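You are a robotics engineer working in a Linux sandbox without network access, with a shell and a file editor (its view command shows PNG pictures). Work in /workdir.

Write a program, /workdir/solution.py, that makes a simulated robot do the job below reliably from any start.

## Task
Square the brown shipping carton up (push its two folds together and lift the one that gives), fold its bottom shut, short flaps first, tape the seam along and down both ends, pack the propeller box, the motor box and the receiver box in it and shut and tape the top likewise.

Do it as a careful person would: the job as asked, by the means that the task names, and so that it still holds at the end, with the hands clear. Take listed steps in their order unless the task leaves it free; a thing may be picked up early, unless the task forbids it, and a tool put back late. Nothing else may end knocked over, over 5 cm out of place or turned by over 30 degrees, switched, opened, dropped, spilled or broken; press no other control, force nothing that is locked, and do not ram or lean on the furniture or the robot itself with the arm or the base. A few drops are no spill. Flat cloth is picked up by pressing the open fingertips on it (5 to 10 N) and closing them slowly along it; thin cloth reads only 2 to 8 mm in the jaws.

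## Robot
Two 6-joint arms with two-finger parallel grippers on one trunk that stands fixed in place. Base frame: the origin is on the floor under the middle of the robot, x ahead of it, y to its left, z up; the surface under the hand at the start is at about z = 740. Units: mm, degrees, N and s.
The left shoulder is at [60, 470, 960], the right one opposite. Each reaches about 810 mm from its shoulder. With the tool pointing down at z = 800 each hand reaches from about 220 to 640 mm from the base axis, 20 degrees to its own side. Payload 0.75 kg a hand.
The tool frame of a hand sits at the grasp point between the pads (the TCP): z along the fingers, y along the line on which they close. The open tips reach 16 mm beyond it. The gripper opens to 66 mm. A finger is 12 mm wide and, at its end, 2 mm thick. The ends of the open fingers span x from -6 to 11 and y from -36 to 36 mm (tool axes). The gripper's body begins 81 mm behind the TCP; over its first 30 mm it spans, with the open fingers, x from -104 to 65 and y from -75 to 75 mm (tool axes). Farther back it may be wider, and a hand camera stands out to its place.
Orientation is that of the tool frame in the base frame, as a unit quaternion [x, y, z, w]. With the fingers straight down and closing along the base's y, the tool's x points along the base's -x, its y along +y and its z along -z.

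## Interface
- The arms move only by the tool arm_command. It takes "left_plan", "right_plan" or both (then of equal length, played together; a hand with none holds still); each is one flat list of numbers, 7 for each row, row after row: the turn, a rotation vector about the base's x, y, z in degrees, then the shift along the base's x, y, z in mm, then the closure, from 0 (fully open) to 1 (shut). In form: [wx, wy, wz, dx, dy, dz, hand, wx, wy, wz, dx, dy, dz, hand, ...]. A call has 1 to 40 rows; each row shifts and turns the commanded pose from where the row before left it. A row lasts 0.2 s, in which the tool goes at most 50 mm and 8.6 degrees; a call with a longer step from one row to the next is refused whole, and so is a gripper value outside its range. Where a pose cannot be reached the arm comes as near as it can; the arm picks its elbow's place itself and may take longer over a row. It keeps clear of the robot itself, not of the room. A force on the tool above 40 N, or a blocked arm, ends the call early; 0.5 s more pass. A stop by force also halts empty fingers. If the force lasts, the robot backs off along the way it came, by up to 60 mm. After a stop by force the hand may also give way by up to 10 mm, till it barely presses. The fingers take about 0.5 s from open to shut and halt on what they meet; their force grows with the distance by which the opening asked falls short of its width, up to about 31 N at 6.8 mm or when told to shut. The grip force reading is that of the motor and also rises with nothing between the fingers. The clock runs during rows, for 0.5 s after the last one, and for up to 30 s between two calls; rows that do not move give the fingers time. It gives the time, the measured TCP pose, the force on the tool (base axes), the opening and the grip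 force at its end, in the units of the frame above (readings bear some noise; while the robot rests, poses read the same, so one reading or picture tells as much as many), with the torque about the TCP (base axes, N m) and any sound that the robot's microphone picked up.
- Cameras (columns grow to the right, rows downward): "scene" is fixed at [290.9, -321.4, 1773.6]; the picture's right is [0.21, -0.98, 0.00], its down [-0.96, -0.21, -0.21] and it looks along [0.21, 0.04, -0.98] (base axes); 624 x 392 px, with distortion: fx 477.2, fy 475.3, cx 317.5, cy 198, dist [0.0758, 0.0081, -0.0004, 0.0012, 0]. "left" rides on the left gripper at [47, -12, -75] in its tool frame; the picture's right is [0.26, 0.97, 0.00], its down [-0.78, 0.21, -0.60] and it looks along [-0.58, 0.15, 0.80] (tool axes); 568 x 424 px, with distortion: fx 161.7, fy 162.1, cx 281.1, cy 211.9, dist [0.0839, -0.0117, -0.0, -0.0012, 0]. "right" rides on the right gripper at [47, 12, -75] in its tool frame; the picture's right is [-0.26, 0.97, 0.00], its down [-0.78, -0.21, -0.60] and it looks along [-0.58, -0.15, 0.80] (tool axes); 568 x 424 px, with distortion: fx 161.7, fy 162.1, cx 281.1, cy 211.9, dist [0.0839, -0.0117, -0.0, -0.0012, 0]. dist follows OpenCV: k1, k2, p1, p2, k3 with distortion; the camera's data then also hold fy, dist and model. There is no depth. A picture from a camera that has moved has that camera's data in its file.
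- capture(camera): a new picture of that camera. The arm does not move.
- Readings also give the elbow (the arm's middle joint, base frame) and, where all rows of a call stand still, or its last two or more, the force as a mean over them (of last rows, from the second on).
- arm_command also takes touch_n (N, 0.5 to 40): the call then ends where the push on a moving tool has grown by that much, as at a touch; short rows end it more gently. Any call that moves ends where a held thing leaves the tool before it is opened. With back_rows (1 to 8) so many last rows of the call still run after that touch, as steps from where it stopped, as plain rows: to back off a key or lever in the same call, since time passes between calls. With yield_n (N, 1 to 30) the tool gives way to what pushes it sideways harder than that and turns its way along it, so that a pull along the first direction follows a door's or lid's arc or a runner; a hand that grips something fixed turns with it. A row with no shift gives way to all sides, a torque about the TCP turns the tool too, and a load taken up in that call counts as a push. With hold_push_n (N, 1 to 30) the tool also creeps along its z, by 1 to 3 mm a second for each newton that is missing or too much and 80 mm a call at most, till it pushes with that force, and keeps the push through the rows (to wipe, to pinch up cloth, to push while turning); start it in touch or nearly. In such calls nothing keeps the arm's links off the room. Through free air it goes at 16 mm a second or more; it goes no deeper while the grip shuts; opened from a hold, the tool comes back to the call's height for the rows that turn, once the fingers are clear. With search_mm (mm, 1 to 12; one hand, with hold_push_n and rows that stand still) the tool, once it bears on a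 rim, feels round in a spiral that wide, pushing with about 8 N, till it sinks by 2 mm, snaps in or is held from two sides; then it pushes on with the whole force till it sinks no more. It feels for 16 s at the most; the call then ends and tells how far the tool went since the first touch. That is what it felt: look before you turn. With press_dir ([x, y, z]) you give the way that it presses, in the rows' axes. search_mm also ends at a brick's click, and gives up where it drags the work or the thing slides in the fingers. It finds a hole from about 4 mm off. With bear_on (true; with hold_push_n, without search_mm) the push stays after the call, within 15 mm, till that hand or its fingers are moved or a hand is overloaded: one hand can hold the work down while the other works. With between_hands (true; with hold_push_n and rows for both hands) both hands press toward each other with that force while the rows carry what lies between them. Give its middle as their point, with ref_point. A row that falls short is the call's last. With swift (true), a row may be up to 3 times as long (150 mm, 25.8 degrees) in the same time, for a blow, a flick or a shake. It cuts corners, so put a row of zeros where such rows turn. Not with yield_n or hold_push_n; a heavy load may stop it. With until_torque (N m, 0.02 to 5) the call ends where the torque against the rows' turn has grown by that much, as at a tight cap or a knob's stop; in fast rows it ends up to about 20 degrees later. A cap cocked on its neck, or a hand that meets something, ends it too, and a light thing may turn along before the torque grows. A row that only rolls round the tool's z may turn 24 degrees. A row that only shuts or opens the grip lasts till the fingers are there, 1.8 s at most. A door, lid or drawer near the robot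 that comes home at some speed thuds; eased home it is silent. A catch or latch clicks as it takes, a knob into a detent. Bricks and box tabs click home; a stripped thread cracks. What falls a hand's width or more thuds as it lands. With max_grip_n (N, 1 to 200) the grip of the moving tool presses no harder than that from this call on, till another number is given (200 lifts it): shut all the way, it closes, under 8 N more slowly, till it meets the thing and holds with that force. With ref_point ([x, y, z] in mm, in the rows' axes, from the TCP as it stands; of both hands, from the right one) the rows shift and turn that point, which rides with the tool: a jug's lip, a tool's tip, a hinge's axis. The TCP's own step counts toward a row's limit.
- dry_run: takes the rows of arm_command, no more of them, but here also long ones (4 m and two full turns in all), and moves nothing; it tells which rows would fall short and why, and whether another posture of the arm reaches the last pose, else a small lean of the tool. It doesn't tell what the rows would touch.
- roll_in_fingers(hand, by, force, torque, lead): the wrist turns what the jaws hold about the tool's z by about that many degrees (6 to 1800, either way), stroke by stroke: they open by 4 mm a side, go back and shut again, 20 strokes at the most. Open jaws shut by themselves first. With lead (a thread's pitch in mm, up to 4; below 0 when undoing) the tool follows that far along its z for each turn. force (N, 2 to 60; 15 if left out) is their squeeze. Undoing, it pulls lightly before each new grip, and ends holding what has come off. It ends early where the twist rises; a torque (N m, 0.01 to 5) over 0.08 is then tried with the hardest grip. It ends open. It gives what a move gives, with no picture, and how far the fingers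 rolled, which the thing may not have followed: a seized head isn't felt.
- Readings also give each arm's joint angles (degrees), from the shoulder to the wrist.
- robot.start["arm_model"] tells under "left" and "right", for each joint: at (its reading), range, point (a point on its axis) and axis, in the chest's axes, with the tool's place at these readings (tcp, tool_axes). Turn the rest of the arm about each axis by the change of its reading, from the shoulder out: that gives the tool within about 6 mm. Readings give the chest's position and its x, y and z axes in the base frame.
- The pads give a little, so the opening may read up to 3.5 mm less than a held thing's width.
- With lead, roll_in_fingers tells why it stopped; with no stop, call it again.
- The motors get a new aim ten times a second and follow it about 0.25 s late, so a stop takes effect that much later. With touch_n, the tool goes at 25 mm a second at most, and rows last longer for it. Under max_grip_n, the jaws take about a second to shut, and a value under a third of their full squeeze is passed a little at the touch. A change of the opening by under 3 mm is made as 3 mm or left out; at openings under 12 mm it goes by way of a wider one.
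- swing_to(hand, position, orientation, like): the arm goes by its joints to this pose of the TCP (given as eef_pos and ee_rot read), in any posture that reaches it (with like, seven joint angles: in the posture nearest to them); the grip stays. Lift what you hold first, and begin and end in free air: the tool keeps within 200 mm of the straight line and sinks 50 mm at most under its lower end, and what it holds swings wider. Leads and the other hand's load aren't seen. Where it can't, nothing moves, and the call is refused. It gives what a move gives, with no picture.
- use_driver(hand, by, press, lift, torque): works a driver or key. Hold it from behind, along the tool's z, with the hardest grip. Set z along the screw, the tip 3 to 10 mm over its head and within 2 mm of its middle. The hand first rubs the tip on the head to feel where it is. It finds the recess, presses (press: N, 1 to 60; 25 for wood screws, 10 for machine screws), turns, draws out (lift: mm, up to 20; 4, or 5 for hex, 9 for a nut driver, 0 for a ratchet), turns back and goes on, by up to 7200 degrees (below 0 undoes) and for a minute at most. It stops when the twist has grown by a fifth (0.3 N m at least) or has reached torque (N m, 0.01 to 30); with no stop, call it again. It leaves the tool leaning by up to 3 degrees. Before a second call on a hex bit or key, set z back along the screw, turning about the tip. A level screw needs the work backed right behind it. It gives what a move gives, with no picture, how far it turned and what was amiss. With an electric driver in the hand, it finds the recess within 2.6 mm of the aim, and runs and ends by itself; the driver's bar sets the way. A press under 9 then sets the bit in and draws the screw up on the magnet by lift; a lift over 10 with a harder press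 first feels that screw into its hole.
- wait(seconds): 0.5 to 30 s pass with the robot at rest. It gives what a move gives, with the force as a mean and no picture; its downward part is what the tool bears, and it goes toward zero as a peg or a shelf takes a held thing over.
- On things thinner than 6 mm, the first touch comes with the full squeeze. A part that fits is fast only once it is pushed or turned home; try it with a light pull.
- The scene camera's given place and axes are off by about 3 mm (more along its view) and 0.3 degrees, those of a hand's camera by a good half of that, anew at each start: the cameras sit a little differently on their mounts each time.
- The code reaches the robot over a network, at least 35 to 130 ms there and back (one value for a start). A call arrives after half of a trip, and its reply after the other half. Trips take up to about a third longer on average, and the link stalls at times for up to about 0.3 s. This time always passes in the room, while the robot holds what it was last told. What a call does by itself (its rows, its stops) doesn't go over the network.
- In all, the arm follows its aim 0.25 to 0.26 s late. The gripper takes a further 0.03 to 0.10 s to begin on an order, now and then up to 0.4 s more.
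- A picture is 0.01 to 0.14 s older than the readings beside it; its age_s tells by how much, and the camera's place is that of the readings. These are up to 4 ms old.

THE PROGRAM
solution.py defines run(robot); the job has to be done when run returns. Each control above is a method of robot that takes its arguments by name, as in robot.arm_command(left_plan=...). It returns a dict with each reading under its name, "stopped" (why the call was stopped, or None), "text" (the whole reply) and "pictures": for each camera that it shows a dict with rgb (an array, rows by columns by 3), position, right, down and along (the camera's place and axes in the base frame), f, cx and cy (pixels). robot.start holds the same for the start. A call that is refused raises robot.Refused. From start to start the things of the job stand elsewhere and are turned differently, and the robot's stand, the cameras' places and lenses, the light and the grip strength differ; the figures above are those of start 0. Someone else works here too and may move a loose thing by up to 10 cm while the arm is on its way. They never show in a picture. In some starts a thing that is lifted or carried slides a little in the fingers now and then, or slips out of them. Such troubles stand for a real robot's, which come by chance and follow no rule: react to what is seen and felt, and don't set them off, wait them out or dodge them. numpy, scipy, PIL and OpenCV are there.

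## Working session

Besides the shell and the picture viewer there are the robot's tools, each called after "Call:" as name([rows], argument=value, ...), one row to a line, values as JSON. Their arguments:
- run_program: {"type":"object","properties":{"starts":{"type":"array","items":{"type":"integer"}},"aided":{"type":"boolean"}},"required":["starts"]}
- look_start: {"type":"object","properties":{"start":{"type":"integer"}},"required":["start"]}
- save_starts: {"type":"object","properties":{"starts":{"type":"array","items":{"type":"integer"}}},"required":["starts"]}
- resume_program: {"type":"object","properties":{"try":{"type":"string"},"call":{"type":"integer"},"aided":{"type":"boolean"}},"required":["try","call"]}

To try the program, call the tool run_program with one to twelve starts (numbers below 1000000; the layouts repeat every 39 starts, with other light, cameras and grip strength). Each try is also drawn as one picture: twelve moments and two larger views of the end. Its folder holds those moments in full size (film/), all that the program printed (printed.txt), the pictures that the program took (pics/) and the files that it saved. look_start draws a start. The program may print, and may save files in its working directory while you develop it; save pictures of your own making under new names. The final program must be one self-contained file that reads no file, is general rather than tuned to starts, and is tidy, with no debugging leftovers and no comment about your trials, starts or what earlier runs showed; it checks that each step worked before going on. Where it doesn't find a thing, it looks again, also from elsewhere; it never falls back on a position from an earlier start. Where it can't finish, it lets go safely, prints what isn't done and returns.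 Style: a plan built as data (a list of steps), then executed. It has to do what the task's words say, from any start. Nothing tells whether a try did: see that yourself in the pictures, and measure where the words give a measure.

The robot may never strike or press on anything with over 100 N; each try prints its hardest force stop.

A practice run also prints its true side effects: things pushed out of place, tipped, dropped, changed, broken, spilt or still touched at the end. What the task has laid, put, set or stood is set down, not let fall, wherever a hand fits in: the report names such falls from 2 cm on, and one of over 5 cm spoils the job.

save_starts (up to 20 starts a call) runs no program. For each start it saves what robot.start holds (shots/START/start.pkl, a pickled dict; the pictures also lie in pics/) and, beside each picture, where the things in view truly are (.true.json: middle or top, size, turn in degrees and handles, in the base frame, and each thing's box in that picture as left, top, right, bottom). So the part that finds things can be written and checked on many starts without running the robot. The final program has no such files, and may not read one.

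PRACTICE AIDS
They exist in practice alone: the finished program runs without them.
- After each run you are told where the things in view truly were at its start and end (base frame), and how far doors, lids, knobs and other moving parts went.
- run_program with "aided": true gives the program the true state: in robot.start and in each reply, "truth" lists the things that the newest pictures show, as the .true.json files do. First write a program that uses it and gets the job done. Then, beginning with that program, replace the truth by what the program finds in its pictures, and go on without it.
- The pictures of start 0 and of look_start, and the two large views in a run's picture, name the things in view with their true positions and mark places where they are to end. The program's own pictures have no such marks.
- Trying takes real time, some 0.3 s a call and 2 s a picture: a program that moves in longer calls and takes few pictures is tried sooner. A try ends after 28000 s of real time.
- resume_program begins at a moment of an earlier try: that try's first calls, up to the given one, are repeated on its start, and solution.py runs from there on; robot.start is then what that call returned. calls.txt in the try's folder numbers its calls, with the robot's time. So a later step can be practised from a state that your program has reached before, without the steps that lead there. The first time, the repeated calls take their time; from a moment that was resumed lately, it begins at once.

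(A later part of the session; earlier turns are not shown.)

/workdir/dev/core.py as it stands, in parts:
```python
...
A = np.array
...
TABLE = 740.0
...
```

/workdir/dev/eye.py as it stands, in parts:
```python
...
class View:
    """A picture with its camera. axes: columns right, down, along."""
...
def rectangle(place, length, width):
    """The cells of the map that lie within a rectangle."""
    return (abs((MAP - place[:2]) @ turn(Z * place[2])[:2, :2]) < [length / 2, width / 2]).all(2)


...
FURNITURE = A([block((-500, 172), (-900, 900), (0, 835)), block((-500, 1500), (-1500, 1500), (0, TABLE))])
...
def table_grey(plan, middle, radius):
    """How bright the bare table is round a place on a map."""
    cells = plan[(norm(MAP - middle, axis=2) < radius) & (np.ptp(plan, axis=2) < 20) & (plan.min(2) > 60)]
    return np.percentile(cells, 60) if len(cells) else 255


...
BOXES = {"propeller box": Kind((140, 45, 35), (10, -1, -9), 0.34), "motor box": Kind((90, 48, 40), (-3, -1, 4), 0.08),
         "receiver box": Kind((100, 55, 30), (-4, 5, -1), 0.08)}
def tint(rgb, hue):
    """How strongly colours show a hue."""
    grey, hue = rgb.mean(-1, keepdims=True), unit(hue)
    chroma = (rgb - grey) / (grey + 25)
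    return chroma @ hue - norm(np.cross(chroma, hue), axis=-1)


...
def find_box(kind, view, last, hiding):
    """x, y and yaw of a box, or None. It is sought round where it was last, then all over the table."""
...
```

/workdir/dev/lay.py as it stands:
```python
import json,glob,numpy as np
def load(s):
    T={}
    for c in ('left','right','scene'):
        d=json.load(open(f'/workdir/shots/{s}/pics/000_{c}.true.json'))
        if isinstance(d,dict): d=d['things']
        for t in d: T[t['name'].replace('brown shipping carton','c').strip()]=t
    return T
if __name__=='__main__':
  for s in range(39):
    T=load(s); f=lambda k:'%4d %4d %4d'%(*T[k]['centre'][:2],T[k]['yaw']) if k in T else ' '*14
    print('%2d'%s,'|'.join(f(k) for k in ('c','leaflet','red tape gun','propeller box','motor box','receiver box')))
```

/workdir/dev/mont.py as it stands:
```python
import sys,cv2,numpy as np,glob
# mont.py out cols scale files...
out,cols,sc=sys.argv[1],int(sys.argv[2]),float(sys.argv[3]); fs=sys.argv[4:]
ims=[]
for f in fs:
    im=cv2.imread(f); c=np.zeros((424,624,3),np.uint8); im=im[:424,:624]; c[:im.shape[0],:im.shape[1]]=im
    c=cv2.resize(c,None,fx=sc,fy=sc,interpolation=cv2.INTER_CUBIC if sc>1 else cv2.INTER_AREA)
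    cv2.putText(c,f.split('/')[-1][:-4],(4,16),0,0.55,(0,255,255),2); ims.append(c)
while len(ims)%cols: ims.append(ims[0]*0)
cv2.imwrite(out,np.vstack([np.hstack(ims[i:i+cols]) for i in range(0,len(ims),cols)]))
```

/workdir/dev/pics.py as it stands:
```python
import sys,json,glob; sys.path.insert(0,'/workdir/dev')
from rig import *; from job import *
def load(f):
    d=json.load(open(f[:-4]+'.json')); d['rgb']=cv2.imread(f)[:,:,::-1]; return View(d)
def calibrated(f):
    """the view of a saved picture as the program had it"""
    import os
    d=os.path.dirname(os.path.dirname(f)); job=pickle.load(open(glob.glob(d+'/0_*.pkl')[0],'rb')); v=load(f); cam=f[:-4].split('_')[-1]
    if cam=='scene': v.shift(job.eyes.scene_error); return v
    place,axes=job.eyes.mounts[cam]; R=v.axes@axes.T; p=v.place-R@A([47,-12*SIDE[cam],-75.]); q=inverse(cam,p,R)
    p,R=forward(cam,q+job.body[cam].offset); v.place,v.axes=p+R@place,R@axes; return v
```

```bash
cd /workdir; sed -n 1,96p dev/eye.py; sed -n 145,228p dev/eye.py; sed -n 381,532p dev/eye.py
```

```text
from core import *  #D

LONG, SHORT, FLAP, BOARD = 240.0, 170.0, 86.5, 3.5
HINGE_LONG, HINGE_SHORT, TAPE = 50.5, 47.0, 48

# ---------------------------------------------------------------- pictures


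class View:
    """A picture with its camera. axes: columns right, down, along."""

    def __init__(self, picture):
        self.rgb = A(picture["rgb"], np.float32)
        self.place = A(picture["position"], float)
        self.axes = Rotation.from_matrix(np.column_stack([picture[k] for k in ("right", "down", "along")])).as_matrix()
        self.lens = A([[picture["f"], 0, picture["cx"]], [0, picture["fy"], picture["cy"]], [0, 0, 1]])
        self.dist = A(picture["dist"], float)
        cast = np.log(cv2.blur(self.rgb, (3, 3)) + 8)
        cast -= cast.mean(2, keepdims=True)
        plain = cast[(self.rgb.min(2) > 70) & (self.rgb.max(2) < 245) & (np.ptp(cast, axis=2) < 0.3)]
        if len(plain) > 500:
            self.rgb /= np.exp(np.median(plain, 0))

    def pixels(self, points, error=np.zeros(6)):
        """Where points show, the camera being off by error (shift, then turn)."""
        local = (points - self.place - error[:3]) @ turn(error[3:]) @ self.axes
        x, y = local[:, :2].T / np.maximum(local[:, 2], 1e-3)
        k1, k2, p1, p2, _ = self.dist
        r2 = np.minimum(x * x + y * y, 5.0)
        k = 1 + k1 * r2 + k2 * r2 * r2
        bent = np.column_stack([x * k + 2 * p1 * x * y + p2 * (r2 + 2 * x * x), y * k + p1 * (r2 + 2 * y * y) + 2 * p2 * x * y])
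        return bent * self.lens[[0, 1], [0, 1]] + self.lens[:2, 2]

    def within(self, pixels, margin=0):
        return ((pixels >= margin) & (pixels <= A(self.rgb.shape[1::-1]) - 1 - margin)).all(-1)

    def sample(self, pixels, image=None):
        flat = pixels.reshape(len(pixels), -1, 2).astype(np.float32)
        values = cv2.remap(self.rgb if image is None else image, flat, None, cv2.INTER_LINEAR, borderMode=cv2.BORDER_REPLICATE)
        return values.reshape(*pixels.shape[:-1], -1)

    def shift(self, error):
        self.place, self.axes = self.place + error[:3], turn(error[3:]) @ self.axes

    def colours(self, grid):
        """What the picture shows at a grid of points; black where they lie outside it."""
        pixels = self.pixels(grid.reshape(-1, 3)).reshape(*grid.shape[:2], 2)
        return self.sample(pixels) * self.within(pixels)[..., None]

    def plan(self, z, hiding=None):
        """The picture as a map of the plane at this height, on the points of MAP; black where solids hide it."""
        grid = np.dstack([MAP, np.full(MAP.shape[:2], z)])
        plan = self.colours(grid)
        if hiding is not None:
            plan[entry(hiding, self.place, grid.reshape(-1, 3) - self.place).reshape(MAP.shape[:2]) < 1] = 0
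        return plan


CELL = 4
MAP = np.dstack(np.meshgrid(np.arange(80, 840, CELL), np.arange(-860, 560, CELL), indexing="ij")).astype(float)


def rectangle(place, length, width):
    """The cells of the map that lie within a rectangle."""
    return (abs((MAP - place[:2]) @ turn(Z * place[2])[:2, :2]) < [length / 2, width / 2]).all(2)


def best_rectangle(score, length, width, yaws):
    """Middle, yaw and worth of the rectangle that holds the most of a map's score and has the least round it."""
    reach = int(math.hypot(length, width) / 2 / CELL) + 4
    grid = CELL * np.dstack(np.mgrid[-reach:reach + 1, -reach:reach + 1])
    best = None, None, -1
    for yaw in yaws:
        beyond = (abs(grid @ turn(Z * yaw)[:2, :2]) - [length / 2, width / 2]).max(2)
        inside, border = beyond < 0, (beyond > 2) & (beyond < 14)
        worth = cv2.filter2D(score.astype(np.float32), -1, inside / inside.sum() - 0.5 * border / border.sum(),
                             borderType=cv2.BORDER_CONSTANT)
        if worth.max() > best[2]:
            best = MAP.reshape(-1, 2)[worth.argmax()], yaw, worth.max()
    return best


def warmth(rgb):
    return (rgb[..., 0] - rgb[..., 2]) / (rgb[..., 0] + rgb[..., 2] + 40)


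def brown(rgb):
    """1 for card, 0 for what is grey."""
    return np.clip(warmth(rgb) / 0.2, 0, 1.2)


def dark(rgb):
    return np.clip((120 - rgb.mean(-1)) / 60, 0, 1)


# A solid is an array of four rows: a corner and the three edges that leave it.
def seek(view, error, points, along, outward, colour, window, darkest=0.3):
    """Look across an edge, at each of its points, for where the colour ends: which were found, their pixels and normals."""
    pixels = view.pixels(points, error)
    tangent = view.pixels(points + along, error) - pixels
    tangent /= norm(tangent, axis=1, keepdims=True)
    normal = tangent[:, ::-1] * [1, -1]
    normal *= np.sign(((view.pixels(points + outward, error) - pixels) * normal).sum(1, keepdims=True))
    offsets = np.arange(-window - 3, window + 3.5, 0.5)
    across = pixels[:, None] + offsets[:, None] * normal[:, None]
    rgb = view.sample(across[:, :, None] + A([-3, -1, 1, 3])[:, None] * tangent[:, None, None]).mean(2)
    fit = colour(rgb)
    drop = (fit[:, 1:-11] + fit[:, 3:-9] - fit[:, 9:-3] - fit[:, 11:-1]) / 2
    best = (drop * (1 - 0.4 * (offsets[6:-6] / window) ** 2)).argmax(1)
    n = np.arange(len(points))
    near = rgb[n[:, None], best[:, None] + np.arange(13)]
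    inner, outer = near[:, 1], near[:, 11]
    step = inner - outer
    share = ((near[:, 2:11] - outer[:, None]) * step[:, None]).sum(2) / ((step ** 2).sum(1)[:, None] + 1)
    offset = offsets[best + 6] + (np.clip(share, 0, 1).sum(1) - 4.5) / 2
    good = (drop[n, best] > 0.4) & (outer.mean(1) >= darkest * inner.mean(1))
    return good, (pixels + offset[:, None] * normal)[good], normal[good]


def outline(view, error, solids, samples, colour, window, hiding=None):
    """Find the solids' outline in a picture: the samples found, their pixels and normals, and how many were sought."""
    index, weights, row = samples
    points = np.einsum("ni,nij->nj", weights, solids[index])
    along = solids[index, row] / norm(solids[index, row], axis=1, keepdims=True)
    origin = view.place + error[:3]
    rays = points - origin
    side = np.cross(rays, along)
    side *= 0.6 / np.maximum(norm(side, axis=1, keepdims=True), 1e-6)
    plus, minus = (np.isfinite(entry(solids, origin, rays + sign * side)) for sign in (1, -1))
    side[plus] *= -1
    pixels = view.pixels(points, error)
    ahead = rays @ view.axes[:, 2] > 0.4 * norm(rays, axis=1)
    keep = (plus != minus) & ahead & view.within(pixels, 4)
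    keep &= ~np.isfinite(entry(solids, origin, rays + side * norm(rays, axis=1, keepdims=True) * 5 / view.lens[0, 0]))
    if hiding is not None:
        keep &= entry(hiding, origin, rays) > 1
    keep = np.flatnonzero(keep)
    if not len(keep):
        return keep, np.zeros((0, 2)), np.zeros((0, 2)), 0
    good, seen, normal = seek(view, error, points[keep], along[keep], side[keep], colour, window)
    return keep[good], seen, normal, len(keep)


Fit = namedtuple("Fit", "values share errors edges")


def match(shape, guess, spread, views, colour=brown, windows=(14, 10, 6, 4, 3, 2), spacing=9, hiding=None):
    """Fit shape(values) to its outline in views, each given as (view, how far its camera may be off in mm and degrees).

    Returns the values, the cameras' errors and the share of the outline that fits."""
    count = len(guess)
    prior = np.r_[guess, np.zeros(6 * len(views))]
    sigma = np.r_[spread, np.repeat([doubt for _, *doubt in views], 3)] + 1e-6
    state, samples = prior.copy(), rim(shape(prior[:count]), spacing)
    for window in windows:
        errors, solids = state[count:].reshape(-1, 6), shape(state[:count])
        found = [outline(view, error, solids, samples, colour, window, hiding) for (view, *_), error in zip(views, errors)]

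        def misses(x):
            solids = shape(x[:count])
            return np.concatenate([
                ((view.pixels(np.einsum("ni,nij->nj", samples[1][k], solids[samples[0][k]]), error) - seen) * normal).sum(1)
                for (view, *_), error, (k, seen, normal, _) in zip(views, x[count:].reshape(-1, 6), found)])

        miss = misses(state)
        loose = np.flatnonzero(sigma > 1e-3)
        slopes = np.column_stack([(misses(state + 0.05 * np.eye(len(state))[i]) - miss) / 0.05 for i in loose])
        step = np.zeros(len(loose))
        for scale in np.geomspace(window, max(window / 6, 0.6), 6):
            weight = 1 / (1 + ((miss + slopes @ step) / scale) ** 2) ** 2 / (2 * max(scale, 1)) ** 2
            normal_matrix = (slopes.T * weight) @ slopes + np.diag(sigma[loose] ** -2)
            step = -np.linalg.solve(normal_matrix, slopes.T @ (weight * miss) + ((state - prior) / sigma ** 2)[loose])
        state[loose] += step
    miss = miss + slopes @ step
    edges = [(np.einsum("ni,nij->nj", samples[1][k], solids[samples[0][k]]), seen, normal) for k, seen, normal, _ in found]
    return Fit(state[:count], (abs(miss) < 0.6 * window).sum() / max(40, sum(f[3] for f in found)), state[count:].reshape(-1, 6), edges)


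# ---------------------------------------------------------------- the carton

class Eyes:
    def __init__(self, robot, body):
        self.robot, self.body, self.scene_error, self.mounts = robot, body, np.zeros(6), {}
        for hand in HANDS:
            view, arm = View(robot.start["pictures"][hand]), body[hand]
            self.mounts[hand] = arm.R.T @ (view.place - arm.p), arm.R.T @ view.axes

    def look(self, camera="scene"):
        view = View(self.robot.capture(camera=camera)["pictures"][camera])
        if camera == "scene":
            view.shift(self.scene_error)
        else:
            arm, (place, axes) = self.body[camera], self.mounts[camera]
            view.place, view.axes = arm.p + arm.R @ place, arm.R @ axes
        return view

    def calibrate(self, scene, shots, flat):
        for hand in HANDS:
            shift = mount_error(hand, shots[hand])
            self.mounts[hand] = self.mounts[hand][0] + shift, self.mounts[hand][1]
            for view, q in shots[hand]:
                view.place = view.place + forward(hand, q)[1] @ shift
        errors = joint_errors(scene, shots, flat)
        self.scene_error = self.scene_error + errors["scene"]
        for hand in HANDS:
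            self.body[hand].correct(errors[hand])


def table_grey(plan, middle, radius):
    """How bright the bare table is round a place on a map."""
    cells = plan[(norm(MAP - middle, axis=2) < radius) & (np.ptp(plan, axis=2) < 20) & (plan.min(2) > 60)]
    return np.percentile(cells, 60) if len(cells) else 255


def find_blank(view):
    """x, y and yaw of the flat carton's front wall, or None."""
    plan = view.plan(TABLE + 10)
    tone, hidden = warmth(plan), plan.mean(2) < 0.7 * table_grey(plan, (450, 0), 300)
    card = (tone > 0.1) & (tone < 0.42)
    middle, yaw, worth = best_rectangle(np.maximum(card, 0.4 * hidden), LONG + SHORT, 274, range(-138, -41, 3))
    fit = match(blank, [*(middle - SHORT / 2 * heading(yaw)[:2]), yaw], [15, 15, 4], [(view, 0, 0)], windows=(10, 6, 4, 3, 2),
                hiding=FURNITURE[:1])
    return fit.values if worth > 0.5 and fit.share > 0.35 else None


def table_edges(view):
    """The x of the table's near edge and the y of its left one, as far as a picture shows them."""
    light = view.plan(TABLE).mean(2)
    light = np.ma.masked_array(np.log(light + 10), light == 0)
    xs, ys = MAP[:, 0, 0], MAP[0, :, 1]

    def steps(rises):
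        return (np.ma.median(rises, 1).filled(0) > 0.07) & (rises.count(1) > 35)

    near = steps((light[2:] - light[:-2])[:, (ys > -600) & (ys < 300)])
    left = steps((light[:, :-2] - light[:, 2:])[(xs > 300) & (xs < 740)].T)
    return xs[1:-1][near & (xs[1:-1] < 340)].max(initial=190), ys[1:-1][left & (ys[1:-1] > 270)].min(initial=400)


def find_leaflet(view):
    """The middle and the yaw of the leaflet's foot, or None."""
    plan = view.plan(TABLE)
    neutral, light = np.ptp(plan, axis=2) < 0.17 * plan.mean(2), plan[..., 0]
    ahead = np.max([np.roll(light, cells, 0) for cells in (2, 3, 4)], 0)
    step = neutral & np.roll(neutral, 3, 0) & (light > 1.07 * ahead) & (ahead > 0.7 * table_grey(plan, (450, 0), 300))
    middle, yaw, worth = best_rectangle(step & (MAP[..., 0] > 450), 420, 9, range(-115, -64, 2))
    return A([middle[0] - 2.5 * CELL, middle[1], yaw]) if worth > 0.12 else None


def leaflet(foot):
    return placed(A([[[-215, 0, 0], [430, 0, 0], [0, 193, 265], [0, 53, -38.6]]]), at(foot, TABLE), turn(Z * foot[2]))


# ---------------------------------------------------------------- the boxes

Kind = namedtuple("Kind", "size hue faintest")
BOXES = {"propeller box": Kind((140, 45, 35), (10, -1, -9), 0.34), "motor box": Kind((90, 48, 40), (-3, -1, 4), 0.08),
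         "receiver box": Kind((100, 55, 30), (-4, 5, -1), 0.08)}


def tint(rgb, hue):
    """How strongly colours show a hue."""
    grey, hue = rgb.mean(-1, keepdims=True), unit(hue)
    chroma = (rgb - grey) / (grey + 25)
    return chroma @ hue - norm(np.cross(chroma, hue), axis=-1)


def parcel(size):
    """A box in its own axes, from the middle of its underside."""
    return A([block(*((-0.5, 0.5), (-0.5, 0.5), (0, 1)) * A(size)[:, None])])


def lying(size, place):
    return placed(parcel(size), at(place, TABLE), turn(Z * place[2]))


def paint(kind, grey):
    """What counts as a box's surface: its hue, or print and glare that are brighter than the table's grey."""
    return lambda rgb: np.clip(np.maximum(tint(rgb, kind.hue) / 0.2, (rgb.min(-1) / grey - 1.12) / 0.2), 0, 1)


def find_box(kind, view, last, hiding):
    """x, y and yaw of a box, or None. It is sought round where it was last, then all over the table."""
    length, width, height = kind.size
    plan = view.plan(TABLE + height, hiding)
    colour = paint(kind, table_grey(plan, (450, 100) if last is None else last[:2], 220))
    strong = np.clip((tint(plan, kind.hue) - kind.faintest) / 0.1, 0, 1).astype(np.float32)
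    score = (cv2.morphologyEx(strong, cv2.MORPH_CLOSE, np.ones((5, 5))) + colour(plan)) / 2 + 0.2 * (plan.max(2) == 0)
    regions = [MAP[..., 1] > -350] if last is None else [norm(MAP - last[:2], axis=2) < length / 2 + 130, MAP[..., 1] > -350]

    def fitted(guess):
        scale = view.lens[0, 0] / norm(view.place - at(guess, TABLE + height))
        fit = match(lambda place: lying(kind.size, place), guess, [15, 15, 10], [(view, 0, 0)],
                    paint(kind, table_grey(plan, guess[:2], 130)), [max(2, round(scale * mm)) for mm in (24, 18, 12, 8, 5, 4)], spacing=5)
        top = rectangle(fit.values, length - 6, width - 6) & (plan.max(2) > 0)
        if top.sum() * CELL ** 2 < 0.35 * length * width or strong[top].mean() < 0.06:
            return 0, guess
        print('      cand', fit.values, round(fit.share, 2), strong[top].mean().round(2), score[top].mean().round(2))  #D
        return fit.share * min(1, score[top].mean() / 0.5), fit.values

    found = [(0, None)] if last is None else [fitted(last)]
    for region in regions:
        for _ in range(2):
            middle, yaw, worth = best_rectangle(score * region, length, width, range(0, 180, 8))
            if worth > 0.2:
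                found.append(fitted(A([*middle, yaw])))
            share, place = max(found, key=lambda result: result[0])
            if share > 0.8:
                return place
            region = region & ~rectangle([*middle, yaw], length + 40, width + 40)
    return place if share > 0.5 else None


def inside_shares(view, kind, place, spot):
    """How much of a box's top shows in the carton by its colour, and how much of the spot meant for it is not bare card."""
    length, width, height = kind.size
    plan, inside = view.plan(TABLE + spot[2] + height), rectangle(place, LONG, SHORT)
    under = rectangle(A([*(at(place, 0) + turn(Z * place[2]) @ spot)[:2], place[2]]), width - 12, length - 12)
    light = np.log(plan + 8) - np.median(np.log(plan + 8)[inside], 0)
    lit = plan.max(2) > 70  # not hidden by a finger
    unlike = lit & ((np.ptp(light, axis=2) > 0.15) | (light.mean(2) > 0.35))
    coloured = inside & unlike & (tint(plan, kind.hue) > kind.faintest + 0.08)
    print('    inside', round(coloured.sum() * CELL ** 2 / (length * width), 2), round(unlike[under].mean() / max(lit[under].mean(), 0.6), 2))  #D
    return coloured.sum() * CELL ** 2 / (length * width), unlike[under].mean() / max(lit[under].mean(), 0.6)


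# ---------------------------------------------------------------- the tape gun

ROLL, ROLLER = A([37.5, 7.5, 0]), A([141.5, -50.5, 0])
RIM, HUB, FACE, GUN_HEIGHT = 55.0, 37.0, 24.0, TABLE + 29
```

```bash
cd /workdir; cat dev/boxset.py; ls /tmp/*.py | tr '\n' ' '; python3 dev/mont.py /tmp/m.png 3 0.75 runs/125_start266/pics/{026_scene,023_left,030_left,032_left,035_left,037_left}.png
```

```text
"""dataset of (view, box, truth) from the logs of aided runs"""
from pics import *
import re,os
out=[]
for d in sorted(glob.glob('/workdir/runs/0[89]*')+glob.glob('/workdir/runs/1*')):
    if not glob.glob(d+'/0_*.pkl') or not os.path.exists(d+'/log.txt'): continue
    caps=[int(l.split()[0]) for l in open(d+'/calls.txt') if 'capture' in l]; fs=[f for f in sorted(glob.glob(d+'/pics/*.png')) if '/000_' not in f]
    if len(caps)!=len(fs): print('mismatch',d,len(caps),len(fs)); continue
    pic=dict(zip(caps,fs)); n=0; fresh=False; stage=0; seen=set()
    for l in open(d+'/log.txt'):
        if l.startswith('####'): stage=int(l.split()[1])
        m=re.match(r'\[(\d+) ',l)
        if m: n=int(m[1]); fresh=True; continue
        m=re.match(r'   box (\w+ box) .*\[\[(.*?)\], (.*)\]',l)
        if m and 'None]' not in l:
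            t=(*eval(m[2])[:2],float(m[3])); z=eval(m[2])[2]
            if z>765 or (stage>8 and abs(t[1])<100): continue
            if stage==1: ks=[k for k in caps if k<=n+1 and (pic[k].endswith('left.png') or k>n-1)]
            elif fresh: ks=[n+1]
            else: ks=[]
            for k in ks:
                key=(pic.get(k,'')[-8:],m[1],t,stage) if stage>1 else (k,m[1])
                if k in pic and key not in seen: seen.add(key); out.append((pic[k],m[1],t,stage))
        if not l.startswith('=='): fresh=fresh and stage==1
import lay
for s in range(39):
    T=lay.load(s)
    for b in BOXES:
        if b in T: out.append((glob.glob(f'/workdir/shots/{s}/pics/*scene.png')[0],b,(*T[b]['centre'][:2],T[b]['yaw']),-1))
pickle.dump(out,open('/tmp/boxset.pkl','wb')); print(len(out))
/tmp/b.py /tmp/b1.py /tmp/bt.py /tmp/built.py /tmp/c.py /tmp/c2.py /tmp/c3.py /tmp/e.py /tmp/e1.py /tmp/e2.py /tmp/e3.py /tmp/e4.py /tmp/e5.py /tmp/e6.py /tmp/ed.py /tmp/ed1.py /tmp/ed2.py /tmp/f.py /tmp/far.py /tmp/far2.py /tmp/g.py /tmp/g1.py /tmp/g2.py /tmp/g3.py /tmp/gt.py /tmp/gv.py /tmp/ins.py /tmp/ins2.py /tmp/job_keep.py /tmp/k.py /tmp/k2.py /tmp/k3.py /tmp/k4.py /tmp/k5.py /tmp/k6.py /tmp/k7.py /tmp/k8.py /tmp/k9.py /tmp/mv.py /tmp/o.py /tmp/o2.py /tmp/o3.py /tmp/ob.py /tmp/ov.py /tmp/p1.py /tmp/pk.py /tmp/r.py /tmp/rp.py /tmp/s.py /tmp/s1.py /tmp/sh.py /tmp/sl.py /tmp/sol_full.py /tmp/st.py /tmp/sv.py /tmp/t.py /tmp/t1.py /tmp/t2.py /tmp/t3.py /tmp/t4.py /tmp/t5.py /tmp/v.py /tmp/v1.py /tmp/v2.py /tmp/v3.py /tmp/v4.py /tmp/v5.py 
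```

View /tmp/m.png

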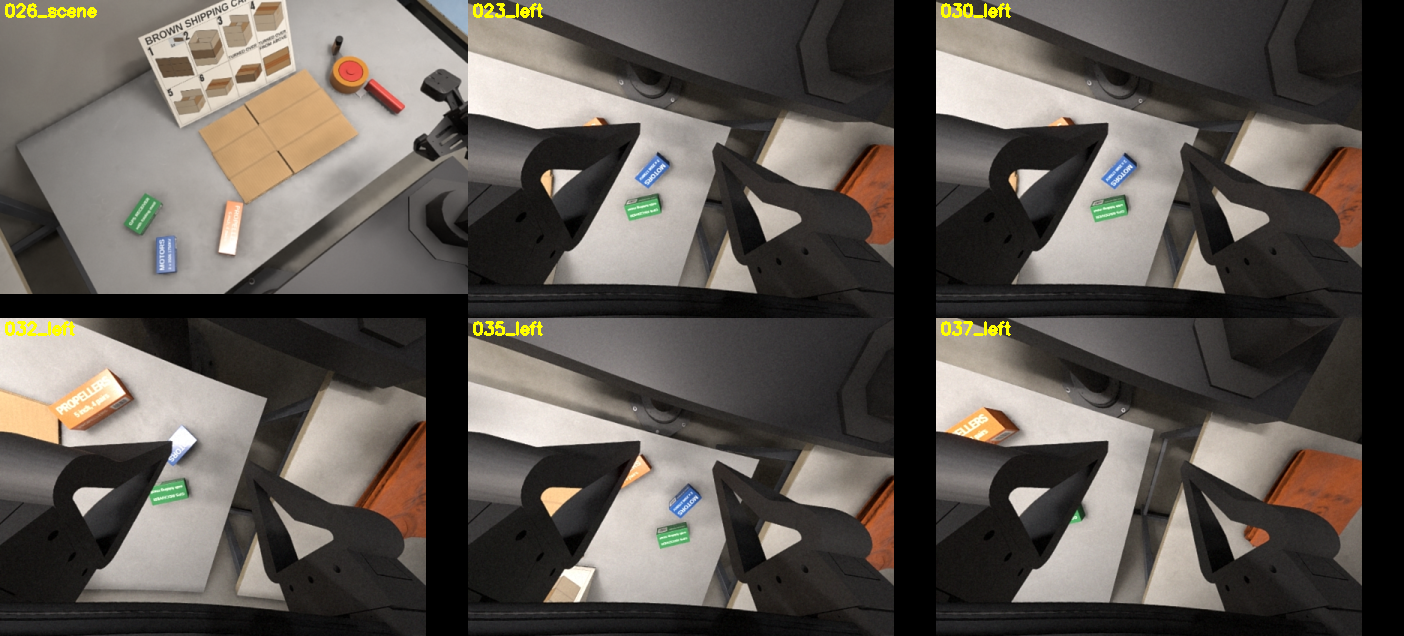

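```bash
cd /workdir; cat dev/pics.py; cat /tmp/bt.py; cat > /tmp/q1.py <<'EOF'
import sys; sys.path.insert(0,'/workdir/dev')
from pics import *
import eye
from eye import *
np.set_printoptions(precision=1,suppress=True)
k=BOXES['propeller box']
ims=[]
for n in ('026_scene','032_left','037_left','035_left'):
    v=View(load(f'/workdir/runs/125_start266/pics/{n}.png')) if 'load' in globals() else None
    print(n,find_box(k,v,None,FURNITURE))
    plan=v.plan(TABLE+35,FURNITURE); top=rectangle(A([370,-14,135.]),134,39)
    t=tint(plan,k.hue); print('  tint pct',np.percentile(t[top],[10,50,75,90,98]).round(2), 'grey',table_grey(plan,(450,100),220))
    card=rectangle(A([520,-290,-93.]),300,200); print('  card tint',np.percentile(t[card&(plan.max(2)>100)],[10,50,90,99]) if (card&(plan.max(2)>100)).any() else None)
    ims.append(cv2.resize(np.clip(plan[30:150,130:300,::-1],0,255).astype(np.uint8),None,fx=3,fy=3))
cv2.imwrite('/tmp/m.png',np.vstack([np.hstack(ims[:2]),np.hstack(ims[2:])]))
EOF
python3 /tmp/q1.py
```

```text
import sys,json,glob; sys.path.insert(0,'/workdir/dev')
from rig import *; from job import *
def load(f):
    d=json.load(open(f[:-4]+'.json')); d['rgb']=cv2.imread(f)[:,:,::-1]; return View(d)
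def calibrated(f):
    """the view of a saved picture as the program had it"""
    import os
    d=os.path.dirname(os.path.dirname(f)); job=pickle.load(open(glob.glob(d+'/0_*.pkl')[0],'rb')); v=load(f); cam=f[:-4].split('_')[-1]
    if cam=='scene': v.shift(job.eyes.scene_error); return v
    place,axes=job.eyes.mounts[cam]; R=v.axes@axes.T; p=v.place-R@A([47,-12*SIDE[cam],-75.]); q=inverse(cam,p,R)
    p,R=forward(cam,q+job.body[cam].offset); v.place,v.axes=p+R@place,R@axes; return v
import sys; sys.path.insert(0,'/workdir/dev')
from pics import *
import io,contextlib,multiprocessing as mp
D=pickle.load(open('/tmp/boxset.pkl','rb'))
def one(i):
    f,n,t,st=D[i]; v=load(f) if st<0 else calibrated(f); rng=np.random.default_rng(i); t=A(t,float); res=[]
    import os; L=find_leaflet(v) if st<0 else pickle.load(open(glob.glob(os.path.dirname(f)+'/../1_*.pkl')[0],'rb')).leaflet; H=FURNITURE if L is None else np.concatenate([FURNITURE,leaflet(L)])
    corners=placed(parcel(BOXES[n].size),at(t,740),turn(Z*t[2])); P=skin(corners); vis=(v.within(v.pixels(P))&((P-v.place)@v.axes[:,2]>0)).mean()
    for last in ([None] if st<=1 else [t+rng.normal(size=3)*[4,4,2], t+rng.uniform(30,100)*heading(rng.uniform(0,360))]):
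        o=io.StringIO()
        with contextlib.redirect_stdout(o): p=find_box(BOXES[n],v,last,H)
        e=None if p is None else np.r_[p[:2]-t[:2],wrap(p[2]-t[2],180)]
        res.append((f[14:-4].replace('/pics/',' '),n,st,round(vis,2),e,o.getvalue().replace('\n','').replace('     cand','')[:150]))
    return res
if __name__=='__main__':
    t0=time.time(); R=sum(mp.Pool(2).map(one,range(len(D))),[]); pickle.dump(R,open('/tmp/bt.pkl','wb'))
    bad=[r for r in R if r[4] is not None and (norm(r[4][:2])>17 or abs(r[4][2])>5)]; miss=[r for r in R if r[4] is None and (r[2]>1 or (r[2]>0 and 'scene' in r[0])) and r[3]>0.6]
    print(len(R),'bad',len(bad),'miss',len(miss),'startmiss',sum(r[4] is None and r[2]<0 for r in R),time.time()-t0)
    for r in bad: print('BAD',*r)
    for r in miss[:40]: print('MISS',*r)Traceback (most recent call last):
  File "/tmp/q1.py", line 9, in <module>
    v=View(load(f'/workdir/runs/125_start266/pics/{n}.png')) if 'load' in globals() else None
      ~~~~^^^^^^^^^^^^^^^^^^^^^^^^^^^^^^^^^^^^^^^^^^^^^^^^^^
  File "/workdir/dev/eye.py", line 13, in __init__
    self.rgb = A(picture["rgb"], np.float32)
                 ~~~~~~~^^^^^^^
TypeError: 'View' object is not subscriptable
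```

```bash
cd /workdir; sed -i "s/v=View(load(\(f'[^']*'\))) if.*/v=load(\1)/" /tmp/q1.py; python3 /tmp/q1.py
```

```text
      cand [ 739.9 -320.5    0.3] 0.07 0.06 0.48
026_scene None
  tint pct [-0.   0.1  0.2  0.3  0.4] grey 162.3273
  card tint [0.2 0.3 0.3 0.3]
      cand [385.1  -1.7 134.6] 0.31 0.2 0.52
032_left None
  tint pct [-0.   0.1  0.3  0.3  0.4] grey 196.2134
  card tint [-0.  -0.   0.2  0.2]
      cand [345.3   9.3 134.9] 0.4 0.29 0.58
037_left None
  tint pct [-0.   0.1  0.3  0.4  0.4] grey 197.74953
  card tint None
      cand [346.5   6.5 136. ] 0.25 0.08 0.32
035_left None
  tint pct [-0.   0.1  0.2  0.3  0.4] grey 193.83789
  card tint [-0.   0.   0.2  0.2]
```

View /tmp/m.png

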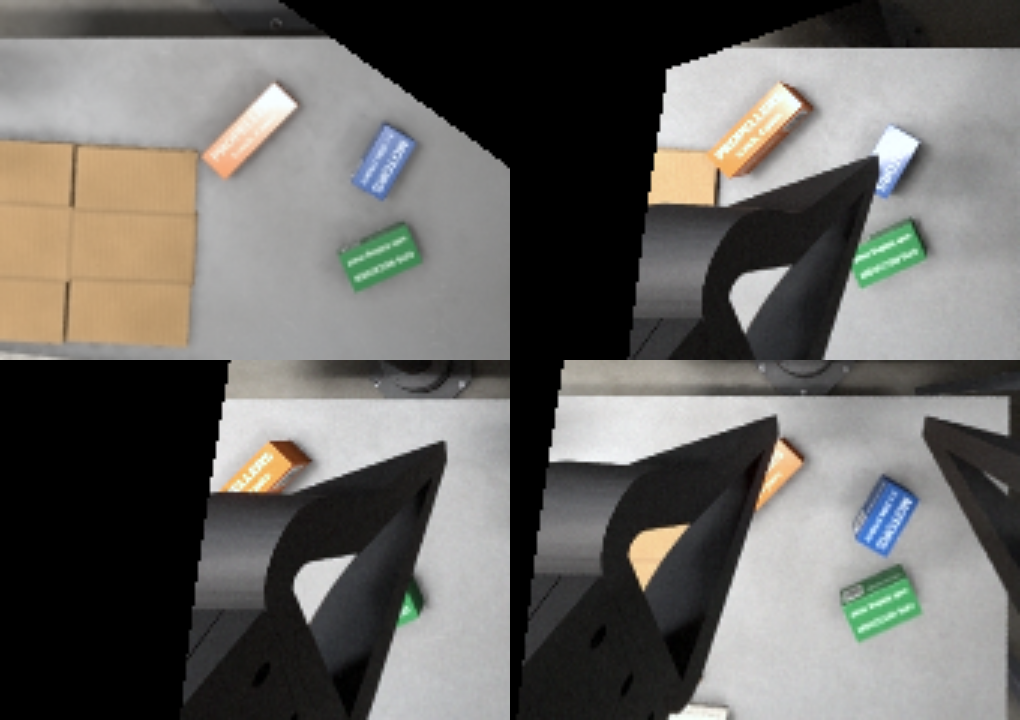

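```bash
cd /workdir; ls runs/125_start261/pics | grep png | sed -n 18,75p | tr '\n' ' '; f=$(ls runs/125_start261/pics/*scene.png | sed -n 3,22p); python3 dev/mont.py /tmp/m.png 5 0.5 $f
```

```text
028_scene.png 029_scene.png 031_left.png 053_left.png 075_left.png 078_scene.png 082_left.png 084_scene.png 089_left.png 092_scene.png 097_left.png 099_scene.png 102_left.png 105_scene.png 109_left.png 112_scene.png 114_left.png 117_scene.png 121_left.png 124_scene.png 125_scene.png 126_scene.png 127_scene.png 131_left.png 134_scene.png 137_left.png 140_scene.png 144_left.png 147_scene.png 151_left.png 154_scene.png 156_left.png 158_scene.png 162_left.png 164_scene.png 166_left.png 168_scene.png 171_left.png 173_scene.png 174_scene.png 175_scene.png 176_scene.png 180_left.png 182_scene.png 186_left.png 188_scene.png 190_left.png 192_scene.png 196_left.png 198_scene.png 202_left.png 204_scene.png 208_left.png 210_scene.png 214_left.png 216_scene.png 220_left.png 222_scene.png 
```

View /tmp/m.png

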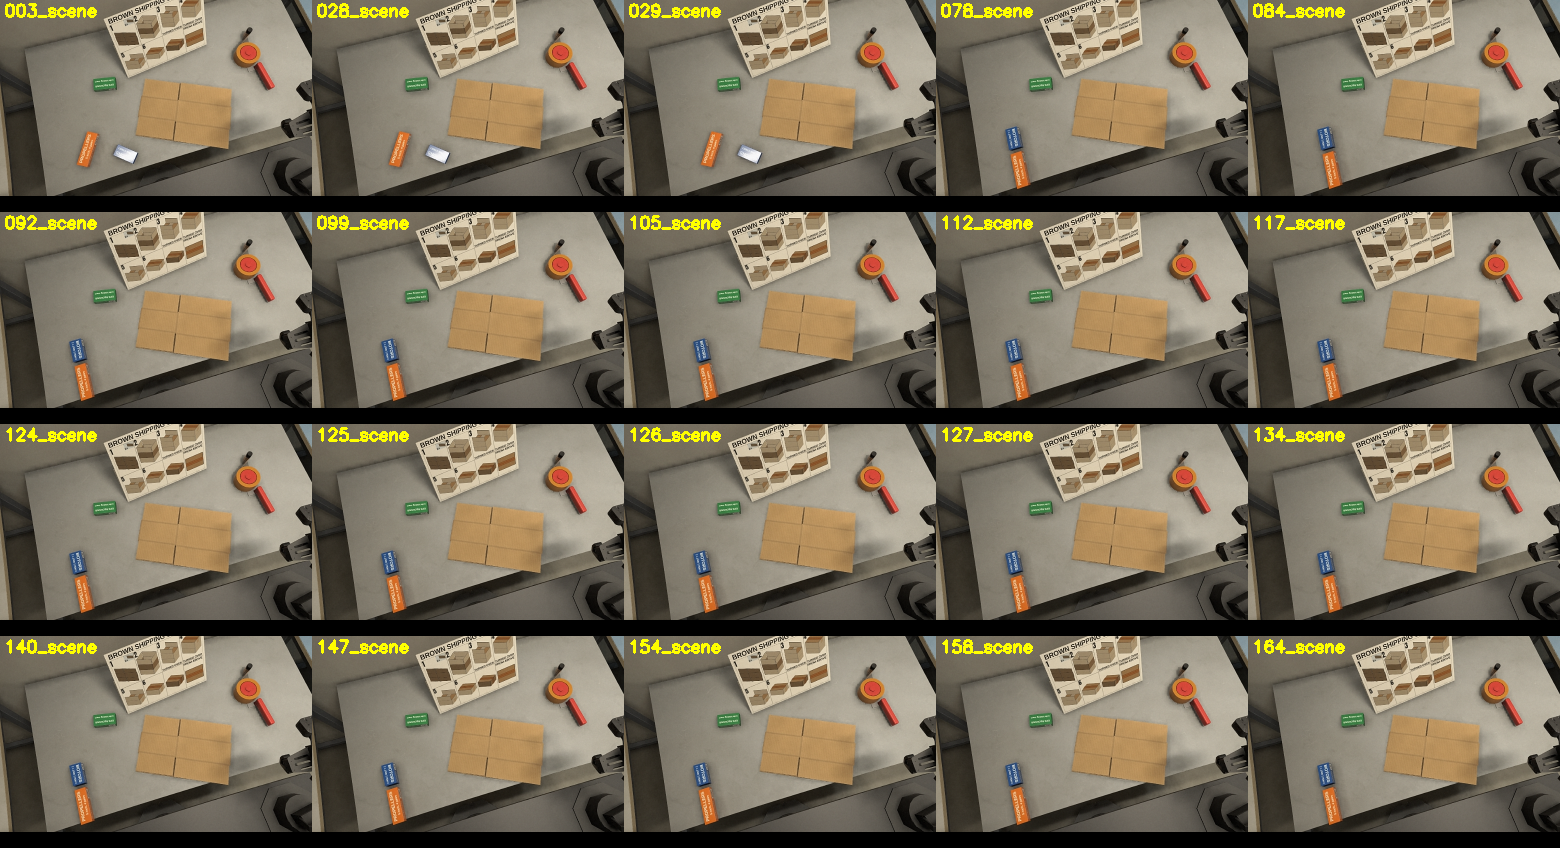

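```bash
cd /workdir; python3 dev/mont.py /tmp/m.png 3 0.8 runs/125_start261/pics/{082,089,220}_left.png runs/125_start263/pics/{332,334,338}_left.png; cat > /tmp/q2.py <<'EOF'
import sys; sys.path.insert(0,'/workdir/dev')
from pics import *
for n in ('082','089','097','220'):
    v=load(f'/workdir/runs/125_start261/pics/{n}_left.png'); print(n,v.place.round(),find_box(BOXES['receiver box'],v,A([652,129,80.]),FURNITURE))
EOF
python3 /tmp/q2.py
```

```text
082 [619. 165. 847.] None
089 [617. 165. 842.] None
097 [618. 167. 845.] None
220 [618. 167. 842.] None
```

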